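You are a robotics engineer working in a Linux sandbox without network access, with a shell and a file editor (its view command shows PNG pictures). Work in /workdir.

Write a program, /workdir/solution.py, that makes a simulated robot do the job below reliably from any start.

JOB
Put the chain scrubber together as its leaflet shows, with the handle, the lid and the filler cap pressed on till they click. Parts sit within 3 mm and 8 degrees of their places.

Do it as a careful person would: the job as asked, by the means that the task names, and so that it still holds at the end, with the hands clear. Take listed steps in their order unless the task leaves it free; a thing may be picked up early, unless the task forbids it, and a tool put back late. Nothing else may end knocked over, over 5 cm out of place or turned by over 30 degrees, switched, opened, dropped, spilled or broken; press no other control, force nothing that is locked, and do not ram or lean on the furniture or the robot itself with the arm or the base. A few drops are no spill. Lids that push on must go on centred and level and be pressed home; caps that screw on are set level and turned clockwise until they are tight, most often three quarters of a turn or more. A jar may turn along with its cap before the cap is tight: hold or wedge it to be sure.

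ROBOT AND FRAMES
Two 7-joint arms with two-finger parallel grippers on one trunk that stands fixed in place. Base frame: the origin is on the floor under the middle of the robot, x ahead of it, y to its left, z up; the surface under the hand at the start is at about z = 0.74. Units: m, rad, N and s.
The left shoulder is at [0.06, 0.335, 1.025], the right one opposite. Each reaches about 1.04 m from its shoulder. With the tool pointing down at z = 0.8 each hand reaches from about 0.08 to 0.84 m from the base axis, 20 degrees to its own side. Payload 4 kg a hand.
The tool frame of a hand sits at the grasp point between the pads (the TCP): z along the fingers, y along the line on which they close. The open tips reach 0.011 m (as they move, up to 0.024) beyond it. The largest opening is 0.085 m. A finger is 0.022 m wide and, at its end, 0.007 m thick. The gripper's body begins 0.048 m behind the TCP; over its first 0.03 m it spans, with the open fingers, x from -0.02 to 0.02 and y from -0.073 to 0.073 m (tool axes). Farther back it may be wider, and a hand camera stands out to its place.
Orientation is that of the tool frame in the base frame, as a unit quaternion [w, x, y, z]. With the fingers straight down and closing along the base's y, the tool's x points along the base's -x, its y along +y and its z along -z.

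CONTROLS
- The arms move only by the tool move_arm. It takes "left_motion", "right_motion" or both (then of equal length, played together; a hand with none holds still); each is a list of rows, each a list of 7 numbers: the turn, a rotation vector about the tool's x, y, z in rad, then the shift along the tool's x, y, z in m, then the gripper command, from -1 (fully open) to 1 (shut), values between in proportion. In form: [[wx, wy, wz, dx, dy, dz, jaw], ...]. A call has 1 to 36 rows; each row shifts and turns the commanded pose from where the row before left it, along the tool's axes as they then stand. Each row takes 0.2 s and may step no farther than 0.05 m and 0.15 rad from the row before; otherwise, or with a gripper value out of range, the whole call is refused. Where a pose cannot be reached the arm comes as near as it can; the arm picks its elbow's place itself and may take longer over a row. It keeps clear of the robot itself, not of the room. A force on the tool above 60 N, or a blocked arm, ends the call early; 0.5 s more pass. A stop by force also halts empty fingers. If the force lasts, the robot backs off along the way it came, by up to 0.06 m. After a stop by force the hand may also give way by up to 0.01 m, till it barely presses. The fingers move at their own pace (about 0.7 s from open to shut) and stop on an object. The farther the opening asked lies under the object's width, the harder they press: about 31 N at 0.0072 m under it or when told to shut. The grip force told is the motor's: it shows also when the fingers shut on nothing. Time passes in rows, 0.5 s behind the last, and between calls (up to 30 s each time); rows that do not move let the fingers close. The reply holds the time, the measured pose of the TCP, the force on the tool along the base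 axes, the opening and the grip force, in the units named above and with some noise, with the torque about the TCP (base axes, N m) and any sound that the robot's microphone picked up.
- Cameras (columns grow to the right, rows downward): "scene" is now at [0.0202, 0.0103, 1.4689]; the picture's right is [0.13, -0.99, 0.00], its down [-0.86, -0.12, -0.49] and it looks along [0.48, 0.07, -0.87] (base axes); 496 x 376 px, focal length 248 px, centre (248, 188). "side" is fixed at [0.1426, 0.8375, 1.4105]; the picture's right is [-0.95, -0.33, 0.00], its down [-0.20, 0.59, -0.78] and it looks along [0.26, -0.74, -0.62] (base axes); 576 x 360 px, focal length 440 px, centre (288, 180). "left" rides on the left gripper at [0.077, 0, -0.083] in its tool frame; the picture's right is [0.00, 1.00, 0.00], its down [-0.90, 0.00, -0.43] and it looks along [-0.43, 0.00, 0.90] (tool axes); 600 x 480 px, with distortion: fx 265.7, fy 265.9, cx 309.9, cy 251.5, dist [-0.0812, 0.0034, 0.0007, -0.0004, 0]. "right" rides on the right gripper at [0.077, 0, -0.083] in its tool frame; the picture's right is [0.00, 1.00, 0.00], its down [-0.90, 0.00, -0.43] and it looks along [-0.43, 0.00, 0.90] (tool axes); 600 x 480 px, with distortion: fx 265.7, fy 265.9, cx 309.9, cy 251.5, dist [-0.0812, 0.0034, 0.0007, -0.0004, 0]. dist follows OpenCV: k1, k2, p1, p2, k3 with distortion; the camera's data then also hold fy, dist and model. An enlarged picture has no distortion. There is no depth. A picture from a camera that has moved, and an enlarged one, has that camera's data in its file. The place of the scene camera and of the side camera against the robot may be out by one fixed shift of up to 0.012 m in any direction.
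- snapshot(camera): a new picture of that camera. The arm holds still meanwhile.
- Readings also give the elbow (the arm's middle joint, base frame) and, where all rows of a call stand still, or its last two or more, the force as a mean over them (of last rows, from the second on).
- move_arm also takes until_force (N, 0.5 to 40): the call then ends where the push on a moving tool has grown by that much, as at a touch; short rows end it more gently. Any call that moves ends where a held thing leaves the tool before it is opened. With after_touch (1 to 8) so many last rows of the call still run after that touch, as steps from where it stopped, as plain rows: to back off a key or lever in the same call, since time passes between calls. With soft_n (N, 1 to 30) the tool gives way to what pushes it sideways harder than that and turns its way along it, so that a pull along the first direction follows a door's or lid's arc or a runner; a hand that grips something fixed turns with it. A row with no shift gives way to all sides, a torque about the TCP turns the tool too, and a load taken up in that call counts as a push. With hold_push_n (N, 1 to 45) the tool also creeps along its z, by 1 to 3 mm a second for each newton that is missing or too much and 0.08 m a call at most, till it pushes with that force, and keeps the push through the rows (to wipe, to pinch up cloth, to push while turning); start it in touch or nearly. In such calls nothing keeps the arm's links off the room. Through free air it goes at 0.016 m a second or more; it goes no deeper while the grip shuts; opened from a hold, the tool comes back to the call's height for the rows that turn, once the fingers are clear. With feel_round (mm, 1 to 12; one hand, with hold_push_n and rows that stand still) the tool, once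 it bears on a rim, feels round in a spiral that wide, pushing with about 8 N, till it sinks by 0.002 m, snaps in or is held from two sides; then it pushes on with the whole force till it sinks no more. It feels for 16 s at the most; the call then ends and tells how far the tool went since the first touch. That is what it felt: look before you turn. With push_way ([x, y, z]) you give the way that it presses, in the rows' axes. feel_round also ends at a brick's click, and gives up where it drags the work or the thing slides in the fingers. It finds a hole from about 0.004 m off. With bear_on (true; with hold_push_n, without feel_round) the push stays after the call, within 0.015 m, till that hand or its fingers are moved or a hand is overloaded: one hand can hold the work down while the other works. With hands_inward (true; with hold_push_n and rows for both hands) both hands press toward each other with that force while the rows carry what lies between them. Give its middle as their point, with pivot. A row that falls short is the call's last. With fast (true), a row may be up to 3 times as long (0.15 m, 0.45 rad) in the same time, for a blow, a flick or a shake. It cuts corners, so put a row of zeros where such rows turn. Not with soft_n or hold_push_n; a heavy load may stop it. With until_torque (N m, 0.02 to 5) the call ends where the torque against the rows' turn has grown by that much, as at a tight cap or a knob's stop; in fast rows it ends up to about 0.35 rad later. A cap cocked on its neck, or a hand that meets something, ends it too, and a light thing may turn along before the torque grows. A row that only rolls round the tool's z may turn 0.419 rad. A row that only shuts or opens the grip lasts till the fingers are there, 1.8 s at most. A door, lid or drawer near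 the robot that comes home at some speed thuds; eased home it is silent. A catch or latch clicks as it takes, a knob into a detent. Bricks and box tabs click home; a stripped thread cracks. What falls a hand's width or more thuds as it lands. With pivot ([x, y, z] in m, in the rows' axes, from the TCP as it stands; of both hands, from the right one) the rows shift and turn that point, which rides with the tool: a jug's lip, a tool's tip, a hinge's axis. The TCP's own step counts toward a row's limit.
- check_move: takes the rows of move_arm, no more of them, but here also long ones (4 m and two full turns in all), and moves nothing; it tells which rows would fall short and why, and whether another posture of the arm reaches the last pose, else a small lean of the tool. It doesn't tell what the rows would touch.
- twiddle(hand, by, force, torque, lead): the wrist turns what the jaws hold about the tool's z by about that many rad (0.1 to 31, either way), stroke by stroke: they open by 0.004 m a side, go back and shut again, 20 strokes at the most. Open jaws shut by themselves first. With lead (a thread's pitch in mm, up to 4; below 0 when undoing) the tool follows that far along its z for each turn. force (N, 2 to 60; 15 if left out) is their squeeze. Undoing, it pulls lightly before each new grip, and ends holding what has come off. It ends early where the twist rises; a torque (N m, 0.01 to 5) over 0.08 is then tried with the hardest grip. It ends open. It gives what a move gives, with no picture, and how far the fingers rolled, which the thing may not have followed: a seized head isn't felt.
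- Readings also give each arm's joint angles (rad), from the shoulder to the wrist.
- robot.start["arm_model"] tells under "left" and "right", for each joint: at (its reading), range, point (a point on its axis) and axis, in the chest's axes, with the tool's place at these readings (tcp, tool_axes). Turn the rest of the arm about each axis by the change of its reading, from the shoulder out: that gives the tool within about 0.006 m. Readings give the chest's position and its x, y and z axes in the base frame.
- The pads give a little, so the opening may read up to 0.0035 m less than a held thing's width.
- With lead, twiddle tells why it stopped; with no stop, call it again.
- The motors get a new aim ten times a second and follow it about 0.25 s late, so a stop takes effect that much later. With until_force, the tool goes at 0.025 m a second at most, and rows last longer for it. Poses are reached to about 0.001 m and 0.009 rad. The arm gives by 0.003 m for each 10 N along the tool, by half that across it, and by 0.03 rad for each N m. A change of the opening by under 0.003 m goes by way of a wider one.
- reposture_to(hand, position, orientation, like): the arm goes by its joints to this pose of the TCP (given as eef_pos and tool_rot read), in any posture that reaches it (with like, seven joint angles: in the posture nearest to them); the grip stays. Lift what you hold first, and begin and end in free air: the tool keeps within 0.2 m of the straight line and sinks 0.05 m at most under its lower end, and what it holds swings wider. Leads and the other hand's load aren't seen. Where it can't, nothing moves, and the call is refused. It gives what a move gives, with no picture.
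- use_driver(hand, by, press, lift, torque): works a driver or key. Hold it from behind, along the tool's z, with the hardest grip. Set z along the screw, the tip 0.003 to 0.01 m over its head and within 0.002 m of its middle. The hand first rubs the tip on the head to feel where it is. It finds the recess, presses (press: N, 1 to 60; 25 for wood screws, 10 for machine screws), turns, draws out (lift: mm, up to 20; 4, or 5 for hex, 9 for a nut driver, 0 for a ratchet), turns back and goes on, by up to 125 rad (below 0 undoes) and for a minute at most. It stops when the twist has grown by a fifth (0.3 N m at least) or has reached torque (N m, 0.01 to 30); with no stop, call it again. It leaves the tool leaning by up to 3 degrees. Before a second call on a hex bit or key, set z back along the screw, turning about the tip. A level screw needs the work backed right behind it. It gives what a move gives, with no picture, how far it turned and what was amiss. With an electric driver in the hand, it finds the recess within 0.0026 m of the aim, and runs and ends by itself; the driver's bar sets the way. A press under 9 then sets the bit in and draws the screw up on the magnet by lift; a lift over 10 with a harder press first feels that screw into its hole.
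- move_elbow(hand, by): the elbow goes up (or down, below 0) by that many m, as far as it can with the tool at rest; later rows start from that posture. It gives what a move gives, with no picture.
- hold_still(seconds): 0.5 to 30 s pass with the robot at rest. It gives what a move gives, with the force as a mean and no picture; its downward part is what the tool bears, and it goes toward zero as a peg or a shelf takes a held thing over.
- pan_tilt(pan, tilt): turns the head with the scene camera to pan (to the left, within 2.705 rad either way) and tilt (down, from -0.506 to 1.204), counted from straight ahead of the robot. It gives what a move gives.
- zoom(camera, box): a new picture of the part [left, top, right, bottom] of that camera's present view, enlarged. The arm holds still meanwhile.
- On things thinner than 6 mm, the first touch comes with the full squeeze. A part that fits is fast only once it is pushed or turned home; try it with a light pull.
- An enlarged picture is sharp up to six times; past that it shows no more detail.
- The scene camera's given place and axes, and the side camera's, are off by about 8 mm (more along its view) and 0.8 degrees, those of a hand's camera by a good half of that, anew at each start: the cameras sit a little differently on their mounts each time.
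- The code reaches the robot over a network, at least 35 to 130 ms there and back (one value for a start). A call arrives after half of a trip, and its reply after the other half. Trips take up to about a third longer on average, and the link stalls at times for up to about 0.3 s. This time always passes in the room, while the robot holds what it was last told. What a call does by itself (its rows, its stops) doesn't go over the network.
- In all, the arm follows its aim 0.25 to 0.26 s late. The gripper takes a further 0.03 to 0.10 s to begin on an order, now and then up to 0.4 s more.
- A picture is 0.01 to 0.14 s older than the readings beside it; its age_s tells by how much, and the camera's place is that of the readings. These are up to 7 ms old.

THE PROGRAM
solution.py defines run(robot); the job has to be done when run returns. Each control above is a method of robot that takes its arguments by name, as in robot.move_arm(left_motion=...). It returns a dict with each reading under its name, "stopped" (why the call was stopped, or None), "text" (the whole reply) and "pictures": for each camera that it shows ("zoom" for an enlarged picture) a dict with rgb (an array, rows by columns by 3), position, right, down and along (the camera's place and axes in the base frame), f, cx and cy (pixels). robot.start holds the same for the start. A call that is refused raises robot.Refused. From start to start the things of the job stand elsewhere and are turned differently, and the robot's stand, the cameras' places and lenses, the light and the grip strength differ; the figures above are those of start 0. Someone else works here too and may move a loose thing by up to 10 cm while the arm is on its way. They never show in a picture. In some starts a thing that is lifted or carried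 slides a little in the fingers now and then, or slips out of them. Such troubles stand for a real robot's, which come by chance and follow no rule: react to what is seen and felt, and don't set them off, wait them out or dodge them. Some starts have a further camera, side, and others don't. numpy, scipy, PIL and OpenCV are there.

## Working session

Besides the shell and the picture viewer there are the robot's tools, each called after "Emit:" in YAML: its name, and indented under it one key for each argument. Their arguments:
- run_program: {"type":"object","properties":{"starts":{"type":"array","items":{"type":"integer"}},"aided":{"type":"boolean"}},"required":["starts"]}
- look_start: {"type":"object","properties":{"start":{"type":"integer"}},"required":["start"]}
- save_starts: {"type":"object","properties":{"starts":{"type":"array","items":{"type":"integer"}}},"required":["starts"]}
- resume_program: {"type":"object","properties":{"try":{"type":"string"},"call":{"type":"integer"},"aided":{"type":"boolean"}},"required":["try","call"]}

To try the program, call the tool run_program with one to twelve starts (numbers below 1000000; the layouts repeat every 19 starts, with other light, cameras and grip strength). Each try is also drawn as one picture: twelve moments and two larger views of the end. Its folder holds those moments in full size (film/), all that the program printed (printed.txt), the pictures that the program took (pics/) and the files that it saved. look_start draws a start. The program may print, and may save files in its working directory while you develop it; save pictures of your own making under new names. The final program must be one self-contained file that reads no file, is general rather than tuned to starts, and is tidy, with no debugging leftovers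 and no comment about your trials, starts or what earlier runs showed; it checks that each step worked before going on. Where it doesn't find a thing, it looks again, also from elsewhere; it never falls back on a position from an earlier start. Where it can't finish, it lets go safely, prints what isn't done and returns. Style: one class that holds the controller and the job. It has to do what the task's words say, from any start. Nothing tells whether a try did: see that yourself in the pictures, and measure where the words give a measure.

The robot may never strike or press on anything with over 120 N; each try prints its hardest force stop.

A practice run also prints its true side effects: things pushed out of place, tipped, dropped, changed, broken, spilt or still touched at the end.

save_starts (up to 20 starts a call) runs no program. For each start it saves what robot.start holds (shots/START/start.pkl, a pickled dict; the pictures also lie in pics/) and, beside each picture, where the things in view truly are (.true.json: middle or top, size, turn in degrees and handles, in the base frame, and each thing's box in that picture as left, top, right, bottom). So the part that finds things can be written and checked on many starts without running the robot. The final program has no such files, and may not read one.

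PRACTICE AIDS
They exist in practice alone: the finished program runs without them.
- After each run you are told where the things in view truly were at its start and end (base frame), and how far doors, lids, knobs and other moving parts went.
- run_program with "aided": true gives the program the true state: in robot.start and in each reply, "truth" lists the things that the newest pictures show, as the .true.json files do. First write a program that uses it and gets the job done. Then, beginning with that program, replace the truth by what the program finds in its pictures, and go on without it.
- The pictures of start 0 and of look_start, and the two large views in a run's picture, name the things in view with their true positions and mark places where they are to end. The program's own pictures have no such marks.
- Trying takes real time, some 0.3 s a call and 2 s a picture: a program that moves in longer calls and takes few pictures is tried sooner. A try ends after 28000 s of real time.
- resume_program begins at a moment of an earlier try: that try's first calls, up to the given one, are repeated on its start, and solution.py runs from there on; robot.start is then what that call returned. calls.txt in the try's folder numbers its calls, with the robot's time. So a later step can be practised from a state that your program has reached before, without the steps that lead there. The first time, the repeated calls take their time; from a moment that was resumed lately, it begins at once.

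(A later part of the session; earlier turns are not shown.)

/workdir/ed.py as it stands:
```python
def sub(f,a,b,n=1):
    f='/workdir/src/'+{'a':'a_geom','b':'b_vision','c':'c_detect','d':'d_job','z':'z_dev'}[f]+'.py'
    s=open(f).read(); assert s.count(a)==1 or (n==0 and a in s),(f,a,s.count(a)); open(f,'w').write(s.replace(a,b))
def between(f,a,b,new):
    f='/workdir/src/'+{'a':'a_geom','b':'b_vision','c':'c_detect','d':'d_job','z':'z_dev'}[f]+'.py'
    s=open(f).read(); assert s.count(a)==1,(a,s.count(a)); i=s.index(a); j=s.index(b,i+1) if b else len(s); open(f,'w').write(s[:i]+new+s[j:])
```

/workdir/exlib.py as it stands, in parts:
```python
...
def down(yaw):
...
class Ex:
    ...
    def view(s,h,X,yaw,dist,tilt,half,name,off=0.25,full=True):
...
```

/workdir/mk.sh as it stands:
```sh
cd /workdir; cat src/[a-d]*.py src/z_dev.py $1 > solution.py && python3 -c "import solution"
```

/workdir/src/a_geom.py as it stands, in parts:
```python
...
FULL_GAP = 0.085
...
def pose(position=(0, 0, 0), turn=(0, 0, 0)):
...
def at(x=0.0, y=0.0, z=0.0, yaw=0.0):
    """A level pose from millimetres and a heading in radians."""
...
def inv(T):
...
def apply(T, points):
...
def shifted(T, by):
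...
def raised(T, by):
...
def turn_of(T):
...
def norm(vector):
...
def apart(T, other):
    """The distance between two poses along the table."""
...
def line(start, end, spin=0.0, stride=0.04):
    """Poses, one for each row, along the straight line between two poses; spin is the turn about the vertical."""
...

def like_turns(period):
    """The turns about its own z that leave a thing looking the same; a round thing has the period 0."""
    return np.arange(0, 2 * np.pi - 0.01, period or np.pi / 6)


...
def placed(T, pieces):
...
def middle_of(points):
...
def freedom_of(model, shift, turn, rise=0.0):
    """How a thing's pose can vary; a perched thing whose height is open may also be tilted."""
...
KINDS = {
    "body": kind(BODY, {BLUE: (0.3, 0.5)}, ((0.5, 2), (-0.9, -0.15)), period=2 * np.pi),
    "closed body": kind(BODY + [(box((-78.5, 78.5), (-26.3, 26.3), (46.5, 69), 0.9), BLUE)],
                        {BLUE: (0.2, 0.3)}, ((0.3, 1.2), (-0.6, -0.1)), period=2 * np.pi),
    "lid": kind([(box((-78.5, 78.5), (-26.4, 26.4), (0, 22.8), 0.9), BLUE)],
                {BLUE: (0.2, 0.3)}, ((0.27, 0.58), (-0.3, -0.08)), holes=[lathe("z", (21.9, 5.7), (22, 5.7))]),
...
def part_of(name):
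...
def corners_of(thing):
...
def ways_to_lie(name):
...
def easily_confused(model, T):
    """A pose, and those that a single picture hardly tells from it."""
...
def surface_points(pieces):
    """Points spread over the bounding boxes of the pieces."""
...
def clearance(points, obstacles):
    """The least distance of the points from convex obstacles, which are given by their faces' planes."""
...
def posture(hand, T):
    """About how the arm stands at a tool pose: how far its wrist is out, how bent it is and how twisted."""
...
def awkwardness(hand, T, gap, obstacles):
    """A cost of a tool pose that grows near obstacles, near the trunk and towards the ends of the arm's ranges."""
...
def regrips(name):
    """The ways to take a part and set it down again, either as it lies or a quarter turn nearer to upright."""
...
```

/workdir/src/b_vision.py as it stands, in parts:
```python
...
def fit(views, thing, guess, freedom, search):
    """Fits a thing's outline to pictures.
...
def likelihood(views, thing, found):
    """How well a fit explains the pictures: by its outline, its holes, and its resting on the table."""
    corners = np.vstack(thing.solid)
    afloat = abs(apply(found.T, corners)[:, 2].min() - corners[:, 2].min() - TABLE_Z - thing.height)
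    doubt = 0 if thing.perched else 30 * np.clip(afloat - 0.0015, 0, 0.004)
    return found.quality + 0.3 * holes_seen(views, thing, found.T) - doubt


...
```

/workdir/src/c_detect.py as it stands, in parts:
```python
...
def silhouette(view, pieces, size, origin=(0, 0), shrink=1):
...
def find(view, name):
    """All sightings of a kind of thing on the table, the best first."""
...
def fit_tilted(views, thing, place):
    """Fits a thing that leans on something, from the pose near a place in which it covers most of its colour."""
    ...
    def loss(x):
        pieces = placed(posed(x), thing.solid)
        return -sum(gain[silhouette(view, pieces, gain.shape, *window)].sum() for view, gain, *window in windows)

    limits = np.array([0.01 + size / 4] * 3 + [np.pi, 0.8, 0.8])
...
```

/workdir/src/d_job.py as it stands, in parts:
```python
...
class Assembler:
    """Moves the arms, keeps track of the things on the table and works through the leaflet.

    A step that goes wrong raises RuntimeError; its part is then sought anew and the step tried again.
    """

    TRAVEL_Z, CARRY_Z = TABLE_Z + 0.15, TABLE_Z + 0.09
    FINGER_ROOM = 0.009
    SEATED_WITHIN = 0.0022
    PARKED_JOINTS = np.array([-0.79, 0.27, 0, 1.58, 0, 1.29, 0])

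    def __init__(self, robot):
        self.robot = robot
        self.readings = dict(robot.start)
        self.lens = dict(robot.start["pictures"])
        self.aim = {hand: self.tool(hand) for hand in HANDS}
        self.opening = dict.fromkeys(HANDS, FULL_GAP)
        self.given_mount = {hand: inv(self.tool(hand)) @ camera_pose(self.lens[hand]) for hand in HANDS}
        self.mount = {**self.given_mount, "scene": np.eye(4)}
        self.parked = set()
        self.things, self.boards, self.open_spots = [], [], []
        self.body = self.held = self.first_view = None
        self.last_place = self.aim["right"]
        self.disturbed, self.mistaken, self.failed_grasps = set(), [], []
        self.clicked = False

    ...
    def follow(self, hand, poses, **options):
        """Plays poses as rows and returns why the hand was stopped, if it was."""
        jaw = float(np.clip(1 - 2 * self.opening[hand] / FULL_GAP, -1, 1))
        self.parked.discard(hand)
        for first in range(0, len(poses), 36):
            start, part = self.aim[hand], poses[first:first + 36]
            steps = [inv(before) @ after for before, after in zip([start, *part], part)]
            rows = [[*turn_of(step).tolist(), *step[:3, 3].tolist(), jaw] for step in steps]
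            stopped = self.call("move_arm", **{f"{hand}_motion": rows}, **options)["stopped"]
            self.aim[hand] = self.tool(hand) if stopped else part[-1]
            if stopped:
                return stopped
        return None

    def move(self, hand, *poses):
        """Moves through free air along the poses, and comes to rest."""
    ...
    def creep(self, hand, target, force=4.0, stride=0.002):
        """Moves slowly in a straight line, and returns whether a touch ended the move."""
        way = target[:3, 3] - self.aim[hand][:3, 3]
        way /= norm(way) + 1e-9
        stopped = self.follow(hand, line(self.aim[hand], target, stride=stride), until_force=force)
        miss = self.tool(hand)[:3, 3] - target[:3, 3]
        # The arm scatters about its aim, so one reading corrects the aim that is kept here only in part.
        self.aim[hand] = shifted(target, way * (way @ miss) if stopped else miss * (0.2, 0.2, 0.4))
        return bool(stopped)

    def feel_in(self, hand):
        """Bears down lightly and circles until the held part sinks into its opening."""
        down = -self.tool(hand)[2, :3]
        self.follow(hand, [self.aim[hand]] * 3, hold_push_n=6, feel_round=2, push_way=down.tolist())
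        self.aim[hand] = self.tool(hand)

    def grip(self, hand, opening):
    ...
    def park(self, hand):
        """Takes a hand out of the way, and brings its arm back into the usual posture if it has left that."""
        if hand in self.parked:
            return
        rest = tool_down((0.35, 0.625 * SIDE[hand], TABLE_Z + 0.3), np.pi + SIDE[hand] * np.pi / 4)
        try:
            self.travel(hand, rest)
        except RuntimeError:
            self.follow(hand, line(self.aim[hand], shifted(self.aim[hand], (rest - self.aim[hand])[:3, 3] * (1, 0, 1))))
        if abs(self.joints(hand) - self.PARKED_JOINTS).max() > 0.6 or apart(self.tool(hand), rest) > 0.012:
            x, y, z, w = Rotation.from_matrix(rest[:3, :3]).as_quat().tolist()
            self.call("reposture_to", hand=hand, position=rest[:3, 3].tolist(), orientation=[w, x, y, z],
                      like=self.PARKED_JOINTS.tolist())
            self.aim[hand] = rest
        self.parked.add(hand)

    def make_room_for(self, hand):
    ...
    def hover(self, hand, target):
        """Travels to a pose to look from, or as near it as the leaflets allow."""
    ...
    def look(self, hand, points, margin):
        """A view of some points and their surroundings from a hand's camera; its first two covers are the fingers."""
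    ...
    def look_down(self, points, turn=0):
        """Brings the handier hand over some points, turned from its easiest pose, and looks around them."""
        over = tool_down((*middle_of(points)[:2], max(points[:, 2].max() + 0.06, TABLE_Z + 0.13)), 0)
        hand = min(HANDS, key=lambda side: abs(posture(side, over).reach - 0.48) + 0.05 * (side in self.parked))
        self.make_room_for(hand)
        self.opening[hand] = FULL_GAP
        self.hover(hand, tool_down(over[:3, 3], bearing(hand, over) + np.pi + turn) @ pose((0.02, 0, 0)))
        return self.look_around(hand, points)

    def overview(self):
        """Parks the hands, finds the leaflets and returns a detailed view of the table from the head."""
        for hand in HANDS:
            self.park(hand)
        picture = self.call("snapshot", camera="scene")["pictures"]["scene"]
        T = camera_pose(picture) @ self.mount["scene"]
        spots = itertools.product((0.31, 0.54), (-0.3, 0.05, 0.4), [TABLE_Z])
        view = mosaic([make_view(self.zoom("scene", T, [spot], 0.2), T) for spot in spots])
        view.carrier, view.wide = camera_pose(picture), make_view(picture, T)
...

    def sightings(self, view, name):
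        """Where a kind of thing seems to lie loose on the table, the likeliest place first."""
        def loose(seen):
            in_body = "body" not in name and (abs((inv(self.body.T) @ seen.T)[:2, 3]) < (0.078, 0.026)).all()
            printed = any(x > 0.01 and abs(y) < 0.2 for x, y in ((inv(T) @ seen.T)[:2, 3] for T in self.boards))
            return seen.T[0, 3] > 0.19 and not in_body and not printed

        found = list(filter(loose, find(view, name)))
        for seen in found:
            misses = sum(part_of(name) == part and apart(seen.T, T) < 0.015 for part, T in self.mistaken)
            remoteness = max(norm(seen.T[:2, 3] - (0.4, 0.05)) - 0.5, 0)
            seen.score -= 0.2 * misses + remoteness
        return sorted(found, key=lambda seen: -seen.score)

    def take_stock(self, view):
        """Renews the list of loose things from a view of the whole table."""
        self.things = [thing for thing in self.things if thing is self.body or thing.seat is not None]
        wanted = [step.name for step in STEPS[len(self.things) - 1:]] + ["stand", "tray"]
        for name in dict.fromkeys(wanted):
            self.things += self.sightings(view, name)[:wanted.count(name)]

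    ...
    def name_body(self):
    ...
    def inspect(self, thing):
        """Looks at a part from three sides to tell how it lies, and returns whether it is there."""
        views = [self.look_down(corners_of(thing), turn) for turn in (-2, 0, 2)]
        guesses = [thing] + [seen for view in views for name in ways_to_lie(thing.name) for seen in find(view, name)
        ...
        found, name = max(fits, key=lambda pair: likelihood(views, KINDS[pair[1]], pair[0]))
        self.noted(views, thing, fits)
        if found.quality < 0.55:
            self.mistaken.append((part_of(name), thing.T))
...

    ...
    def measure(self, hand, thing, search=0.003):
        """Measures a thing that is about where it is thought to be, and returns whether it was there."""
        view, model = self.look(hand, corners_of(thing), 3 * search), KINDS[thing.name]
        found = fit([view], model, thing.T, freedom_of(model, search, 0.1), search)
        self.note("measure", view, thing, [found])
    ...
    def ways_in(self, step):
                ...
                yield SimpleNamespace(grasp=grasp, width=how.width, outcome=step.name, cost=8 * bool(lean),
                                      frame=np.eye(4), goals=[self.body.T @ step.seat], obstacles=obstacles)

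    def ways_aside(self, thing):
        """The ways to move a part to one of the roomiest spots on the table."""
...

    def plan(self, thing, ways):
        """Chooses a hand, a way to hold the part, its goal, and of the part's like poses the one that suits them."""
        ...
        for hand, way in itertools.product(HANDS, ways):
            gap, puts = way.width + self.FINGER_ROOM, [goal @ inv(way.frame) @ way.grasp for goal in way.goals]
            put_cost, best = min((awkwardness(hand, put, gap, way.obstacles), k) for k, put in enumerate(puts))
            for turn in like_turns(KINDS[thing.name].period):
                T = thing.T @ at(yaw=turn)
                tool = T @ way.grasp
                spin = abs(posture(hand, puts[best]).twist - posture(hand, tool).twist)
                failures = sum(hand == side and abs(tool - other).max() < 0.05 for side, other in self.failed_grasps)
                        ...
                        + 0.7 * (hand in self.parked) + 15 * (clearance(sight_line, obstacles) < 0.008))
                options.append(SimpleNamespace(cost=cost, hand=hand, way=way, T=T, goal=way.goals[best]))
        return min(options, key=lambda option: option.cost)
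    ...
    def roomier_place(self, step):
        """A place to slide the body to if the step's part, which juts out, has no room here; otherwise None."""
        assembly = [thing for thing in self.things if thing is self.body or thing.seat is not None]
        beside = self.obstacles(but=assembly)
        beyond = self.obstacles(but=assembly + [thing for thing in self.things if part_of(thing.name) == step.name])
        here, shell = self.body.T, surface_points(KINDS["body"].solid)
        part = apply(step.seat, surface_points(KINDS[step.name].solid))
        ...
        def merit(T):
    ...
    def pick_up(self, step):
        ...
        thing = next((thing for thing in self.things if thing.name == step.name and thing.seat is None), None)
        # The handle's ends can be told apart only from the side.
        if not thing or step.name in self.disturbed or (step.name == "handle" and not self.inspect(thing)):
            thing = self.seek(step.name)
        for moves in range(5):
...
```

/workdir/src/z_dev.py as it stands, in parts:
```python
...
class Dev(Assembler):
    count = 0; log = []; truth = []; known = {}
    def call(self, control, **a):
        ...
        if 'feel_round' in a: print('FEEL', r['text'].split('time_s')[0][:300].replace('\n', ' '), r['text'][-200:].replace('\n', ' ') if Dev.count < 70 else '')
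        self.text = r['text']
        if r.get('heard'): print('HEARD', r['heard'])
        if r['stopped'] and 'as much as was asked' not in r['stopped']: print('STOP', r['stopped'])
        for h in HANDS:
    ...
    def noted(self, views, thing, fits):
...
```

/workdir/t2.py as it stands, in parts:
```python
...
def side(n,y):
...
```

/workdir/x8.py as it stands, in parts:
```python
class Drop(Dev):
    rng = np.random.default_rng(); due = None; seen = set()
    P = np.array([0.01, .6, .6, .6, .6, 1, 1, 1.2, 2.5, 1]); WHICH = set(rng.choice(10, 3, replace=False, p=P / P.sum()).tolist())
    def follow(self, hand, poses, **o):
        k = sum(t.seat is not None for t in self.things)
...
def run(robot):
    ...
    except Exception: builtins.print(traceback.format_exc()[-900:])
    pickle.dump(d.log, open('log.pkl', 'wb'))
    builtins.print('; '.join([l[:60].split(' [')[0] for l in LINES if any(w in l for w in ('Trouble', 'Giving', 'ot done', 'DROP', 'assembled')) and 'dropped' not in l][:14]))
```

```bash
cd /workdir && cat > /tmp/e.py <<'EOF'
exec(open('/workdir/ed.py').read())
sub('b','''    """How well a fit explains the pictures: by its outline, its holes, and its resting on the table."""''','''    """How well a fit explains the pictures: by its outline, its holes, and its resting level on the table."""''')
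sub('b','''30 * np.clip(afloat - 0.0015, 0, 0.004)
''','''30 * np.clip(afloat - 0.0015, 0, 0.004) + 0.1 * (1 - found.T[2, 2])
''')
sub('c','''        return -sum(gain[silhouette(view, pieces, gain.shape, *window)].sum() for view, gain, *window in windows)
''','''        covered = sum(gain[silhouette(view, pieces, gain.shape, *window)].sum() for view, gain, *window in windows)
        return covered * (0.05 * norm(x[4:]) - 1)
''')
# --- Kalman
sub('a','''def like_turns(''','''def lever(T):
    """How a small shift and turn of the base frame shifts and turns a pose."""
    slopes = np.eye(6)
    slopes[:3, 3:] = np.cross(T[:3, 3], np.eye(3))
    return slopes


def like_turns(''')
sub('d','''    PARKED_JOINTS =''','''    SCATTER = np.diag([0.0007] * 3 + [0.006] * 3) ** 2
    PARKED_JOINTS =''')
sub('d','''        self.aim = {hand: self.tool(hand) for hand in HANDS}
''','''        self.aim, self.doubt = {}, {}
        for hand in HANDS:
            self.reset_aim(hand)
''')
sub('d','''    def follow(self, hand, poses''','''    def reset_aim(self, hand):
        """Takes the measured pose as the commanded one, which the robot does not tell and which is kept here."""
        self.aim[hand] = self.tool(hand)
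        slopes = inv(lever(self.aim[hand]))
        self.doubt[hand] = slopes @ self.SCATTER @ slopes.T

    def refine_aim(self, hand):
        """Corrects the commanded pose that is kept here by a reading, as a Kalman filter does."""
        aim, tool = self.aim[hand], self.tool(hand)
        miss, slopes = np.r_[(tool - aim)[:3, 3], turn_of(tool @ inv(aim))], lever(aim)
        drift = 0.0001 + max(norm(miss[:3]) - 0.003, 0)
        doubt = self.doubt[hand] + np.diag([drift] * 3 + [0] * 3) ** 2
        gain = doubt @ slopes.T @ inv(slopes @ doubt @ slopes.T + self.SCATTER)
        self.aim[hand], self.doubt[hand] = pose(*np.split(gain @ miss, 2)) @ aim, doubt - gain @ slopes @ doubt

    def follow(self, hand, poses''')
sub('d','''            self.aim[hand] = self.tool(hand) if stopped else part[-1]
            if stopped:
                return stopped
''','''            if stopped:
                self.reset_aim(hand)
                return stopped
            self.aim[hand] = part[-1]
''')
sub('d','''            self.aim[hand] = self.tool(hand)
            raise RuntimeError(f"the {hand} hand did not arrive ({stopped or 'out of reach'})")
        self.aim[hand] = self.aim[hand] @ pose(turn=0.05 * turn_of(miss))
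''','''            self.reset_aim(hand)
            raise RuntimeError(f"the {hand} hand did not arrive ({stopped or 'out of reach'})")
        self.refine_aim(hand)
''')
between('d','        way = target[:3, 3] - self.aim[hand][:3, 3]','    def feel_in','''        way, doubt = (target - self.aim[hand])[:3, 3], self.doubt[hand].copy()
        if not self.follow(hand, line(self.aim[hand], target, stride=stride), until_force=force):
            self.refine_aim(hand)
            return False
        # After a touch the commanded pose stays on the line, as far along as the tool has got.
        along = np.outer(way, way) / (way @ way)
        doubt[:3, :3] += along * self.SCATTER[0, 0]
        self.aim[hand], self.doubt[hand] = shifted(target, along @ (self.tool(hand) - target)[:3, 3]), doubt
        return True

''')
sub('d','''push_way=down.tolist())
        self.aim[hand] = self.tool(hand)
''','''push_way=down.tolist())
        self.reset_aim(hand)
''')
sub('d','''            self.aim[hand] = rest
''','''            self.reset_aim(hand)
''')
# --- assembly covers
sub('d','''    def sightings(self, view, name):''','''    def assembly(self):
        return [thing for thing in self.things if thing is self.body or thing.seat is not None]

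    def view_for(self, name, view):
        """The view in which to seek a kind of thing; for a loose part, the assembly is one more cover."""
        if "body" in name:
            return view
        pieces = [piece for thing in self.assembly() for piece in placed(thing.T, KINDS[thing.name].solid)]
        return SimpleNamespace(**{**vars(view), "covers": view.covers + pieces})

    def sightings(self, view, name):''')
sub('d','filter(loose, find(view, name))','filter(loose, find(self.view_for(name, view), name))')
sub('d','''        self.things = [thing for thing in self.things if thing is self.body or thing.seat is not None]
''','''        self.things = self.assembly()
''')
sub('d','''        assembly = [thing for thing in self.things if thing is self.body or thing.seat is not None]
        beside = self.obstacles(but=assembly)
        beyond = self.obstacles(but=assembly + [thing for thing in self.things if part_of(thing.name) == step.name])
''','''        to_be_fitted = [thing for thing in self.things if part_of(thing.name) == step.name]
        beside, beyond = self.obstacles(but=self.assembly()), self.obstacles(but=self.assembly() + to_be_fitted)
''')
between('d','''        views = [self.look_down(corners_of(thing), turn)''','''        self.noted(''','''        def merit(option):
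            return likelihood(views, KINDS[option[1]], option[0])

        corners, names = corners_of(thing), ways_to_lie(thing.name)
        views = [self.view_for(thing.name, self.look_down(corners, turn)) for turn in (-2, 0, 2)]
        guesses = [thing] + [seen for view in views for name in names for seen in find(view, name)
                             if apart(seen.T, thing.T) < 0.03]
        fits = [(fit(views, KINDS[guess.name], T, freedom_of(KINDS[guess.name], 0.005, 0.1, 0.003), 0.004), guess.name)
                for guess in guesses for T in easily_confused(KINDS[guess.name], guess.T)]
        level = max(map(merit, fits))
        if level < 0.75:
            tilted = [(fit_tilted(views, KINDS[name], middle_of(corners)), name) for name in names]
            fits += [option for option in tilted if merit(option) > level + 0.12]
        found, name = max(fits, key=merit)
''')
sub('d','''        view, model = self.look(hand, corners_of(thing), 3 * search), KINDS[thing.name]
''','''        view, model = self.view_for(thing.name, self.look(hand, corners_of(thing), 3 * search)), KINDS[thing.name]
''')
# --- rearrange with lookahead
sub('d','''goals=[self.body.T @ step.seat], obstacles''','''goals=[(self.body.T @ step.seat, 0)], obstacles''')
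between('d','    def ways_aside(','    def plan(','''    def goals_aside(self, name, obstacles):
        """Poses on the roomiest spots of the table, each with a cost if the part is cramped or can't be righted there."""
        spots = []
        for spot in sorted(self.open_spots, key=lambda spot: -clearance(spot + [(0, 0, 0), (0, 0, 0.06)], obstacles)):
            if len(spots) < 5 and all(norm(spot - other) > 0.06 for other in spots):
                spots.append(spot)
        shell, onward = surface_points(KINDS[name].solid), [way for way in regrips(name) if way.outcome != name]
        for spot, yaw in itertools.product(spots, like_turns(0)):
            T = raised(pose(spot, (0, 0, yaw)), -shell[:, 2].min())
            next_costs = (awkwardness(hand, T @ at(yaw=turn) @ way.grasp, way.width + self.FINGER_ROOM, obstacles)
                          for way in onward for hand in HANDS for turn in like_turns(KINDS[name].period))
            stuck = bool(onward) and all(cost > 10 for cost in next_costs)
            yield T, 40 * stuck + (max(0.04 - clearance(apply(T, shell), obstacles), 0) / 0.004) ** 2

    def ways_aside(self, thing):
        """The ways to move a part into the open."""
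        obstacles, ways = self.obstacles(but=[thing]), list(regrips(thing.name))
        goals = {name: list(self.goals_aside(name, obstacles)) for name in {way.outcome for way in ways}}
        for way in ways:
            way.goals, way.obstacles = goals[way.outcome], obstacles
        return ways

''')
sub('d','''            gap, puts = way.width + self.FINGER_ROOM, [goal @ inv(way.frame) @ way.grasp for goal in way.goals]
            put_cost, best = min((awkwardness(hand, put, gap, way.obstacles), k) for k, put in enumerate(puts))
''','''            gap, hold = way.width + self.FINGER_ROOM, inv(way.frame) @ way.grasp
            put_costs = [toll + awkwardness(hand, goal @ hold, gap, way.obstacles) for goal, toll in way.goals]
            put_cost, goal = min(put_costs), way.goals[np.argmin(put_costs)][0]
''')
sub('d','posture(hand, puts[best])','posture(hand, goal @ hold)')
sub('d','goal=way.goals[best]','goal=goal')
# --- inspect after any mishap
sub('d','''        # The handle's ends can be told apart only from the side.
        if not thing or step.name in self.disturbed or (step.name == "handle" and not self.inspect(thing)):
''','''        # Only views from the side tell the handle's ends apart, or show that a mishap has knocked a part over.
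        doubtful = step.name == "handle" or self.disturbed
        if not thing or step.name in self.disturbed or (doubtful and not self.inspect(thing)):
''')
sub('d','''        self.make_room_for(hand)
        self.name_body()
        if not self.held:
            self.opening[hand] = FULL_GAP
        for _ in range(3):
            self.hover(hand, self.body.T @ vantage)
            if self.measure(hand, self.body):
                return
''','''        self.make_room_for(hand)
        self.name_body()
        if not self.held:
            self.opening[hand] = FULL_GAP
        for _ in range(3):
            self.hover(hand, self.body.T @ vantage)
            # A lid that was let go over the body may not have stayed on it.
            for name in dict.fromkeys((self.body.name, "body")):
                self.body.name = name
                if self.measure(hand, self.body):
                    return
            self.name_body()
''')
sub('z','''        self.text = r['text']
''','''        self.text = r['text']
        Dev.moves.append((Dev.count, control, a, r['stopped'], {h: self.tool(h) for h in HANDS}))
''')
sub('z','count = 0; log = [];','count = 0; moves = []; log = [];')
sub('z','''    pickle.dump(d.log, open('log.pkl', 'wb'))''','''    pickle.dump(d.log, open('log.pkl', 'wb')); pickle.dump(d.moves, open('moves.pkl', 'wb'))''')
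s=open('/workdir/x8.py').read()
s=s.replace("pickle.dump(d.log, open('log.pkl', 'wb'))","pickle.dump(d.log, open('log.pkl', 'wb')); pickle.dump(d.moves, open('moves.pkl', 'wb'))").replace("[0.01, .6, .6, .6, .6, 1, 1, 1.2, 2.5, 1]","[0.3, .6, .6, .5, .5, 1, 2, 2, 2, 1]")
open('/workdir/x8.py','w').write(s)
EOF
python3 /tmp/e.py && sh mk.sh x8.py
python3 t18.py 031s4:436,451 031s2:241 031s17:506,532 031s15:106 2>&1 | sed 's/np.float64//g'
```

```text
031s4 436_inspect_lid lid 1.00 tilt 21 [ 0.1  0.2 -0.5] 21 [(1.0), (1.0), (0.87)] 2s
031s4 451_inspect_lid lid 0.99 tilt 21 [0.2 0.1 0. ] 21 [(0.99), (0.99), (0.99)] 2s
031s2 241_inspect_magnet magnet on its end 0.68 tilt 1 [ 0.1  0.2 -0. ] 90 [(0.47), (0.22)] 1s
031s17 506_inspect_cap cap on its head 0.72 tilt 8 [0.1 0.3 0.3] 180 [(0.69), (0.43)] 2s
031s17 532_inspect_cap cap on its side 0.87 tilt 5 [0.2 0.2 0.2] 90 [(0.49), (0.48)] 1s
031s15 106_inspect_brush brush on its side 0.79 tilt 4 [-0.3 -0.1 -0.4] 90 [(0.41)] 1s
```

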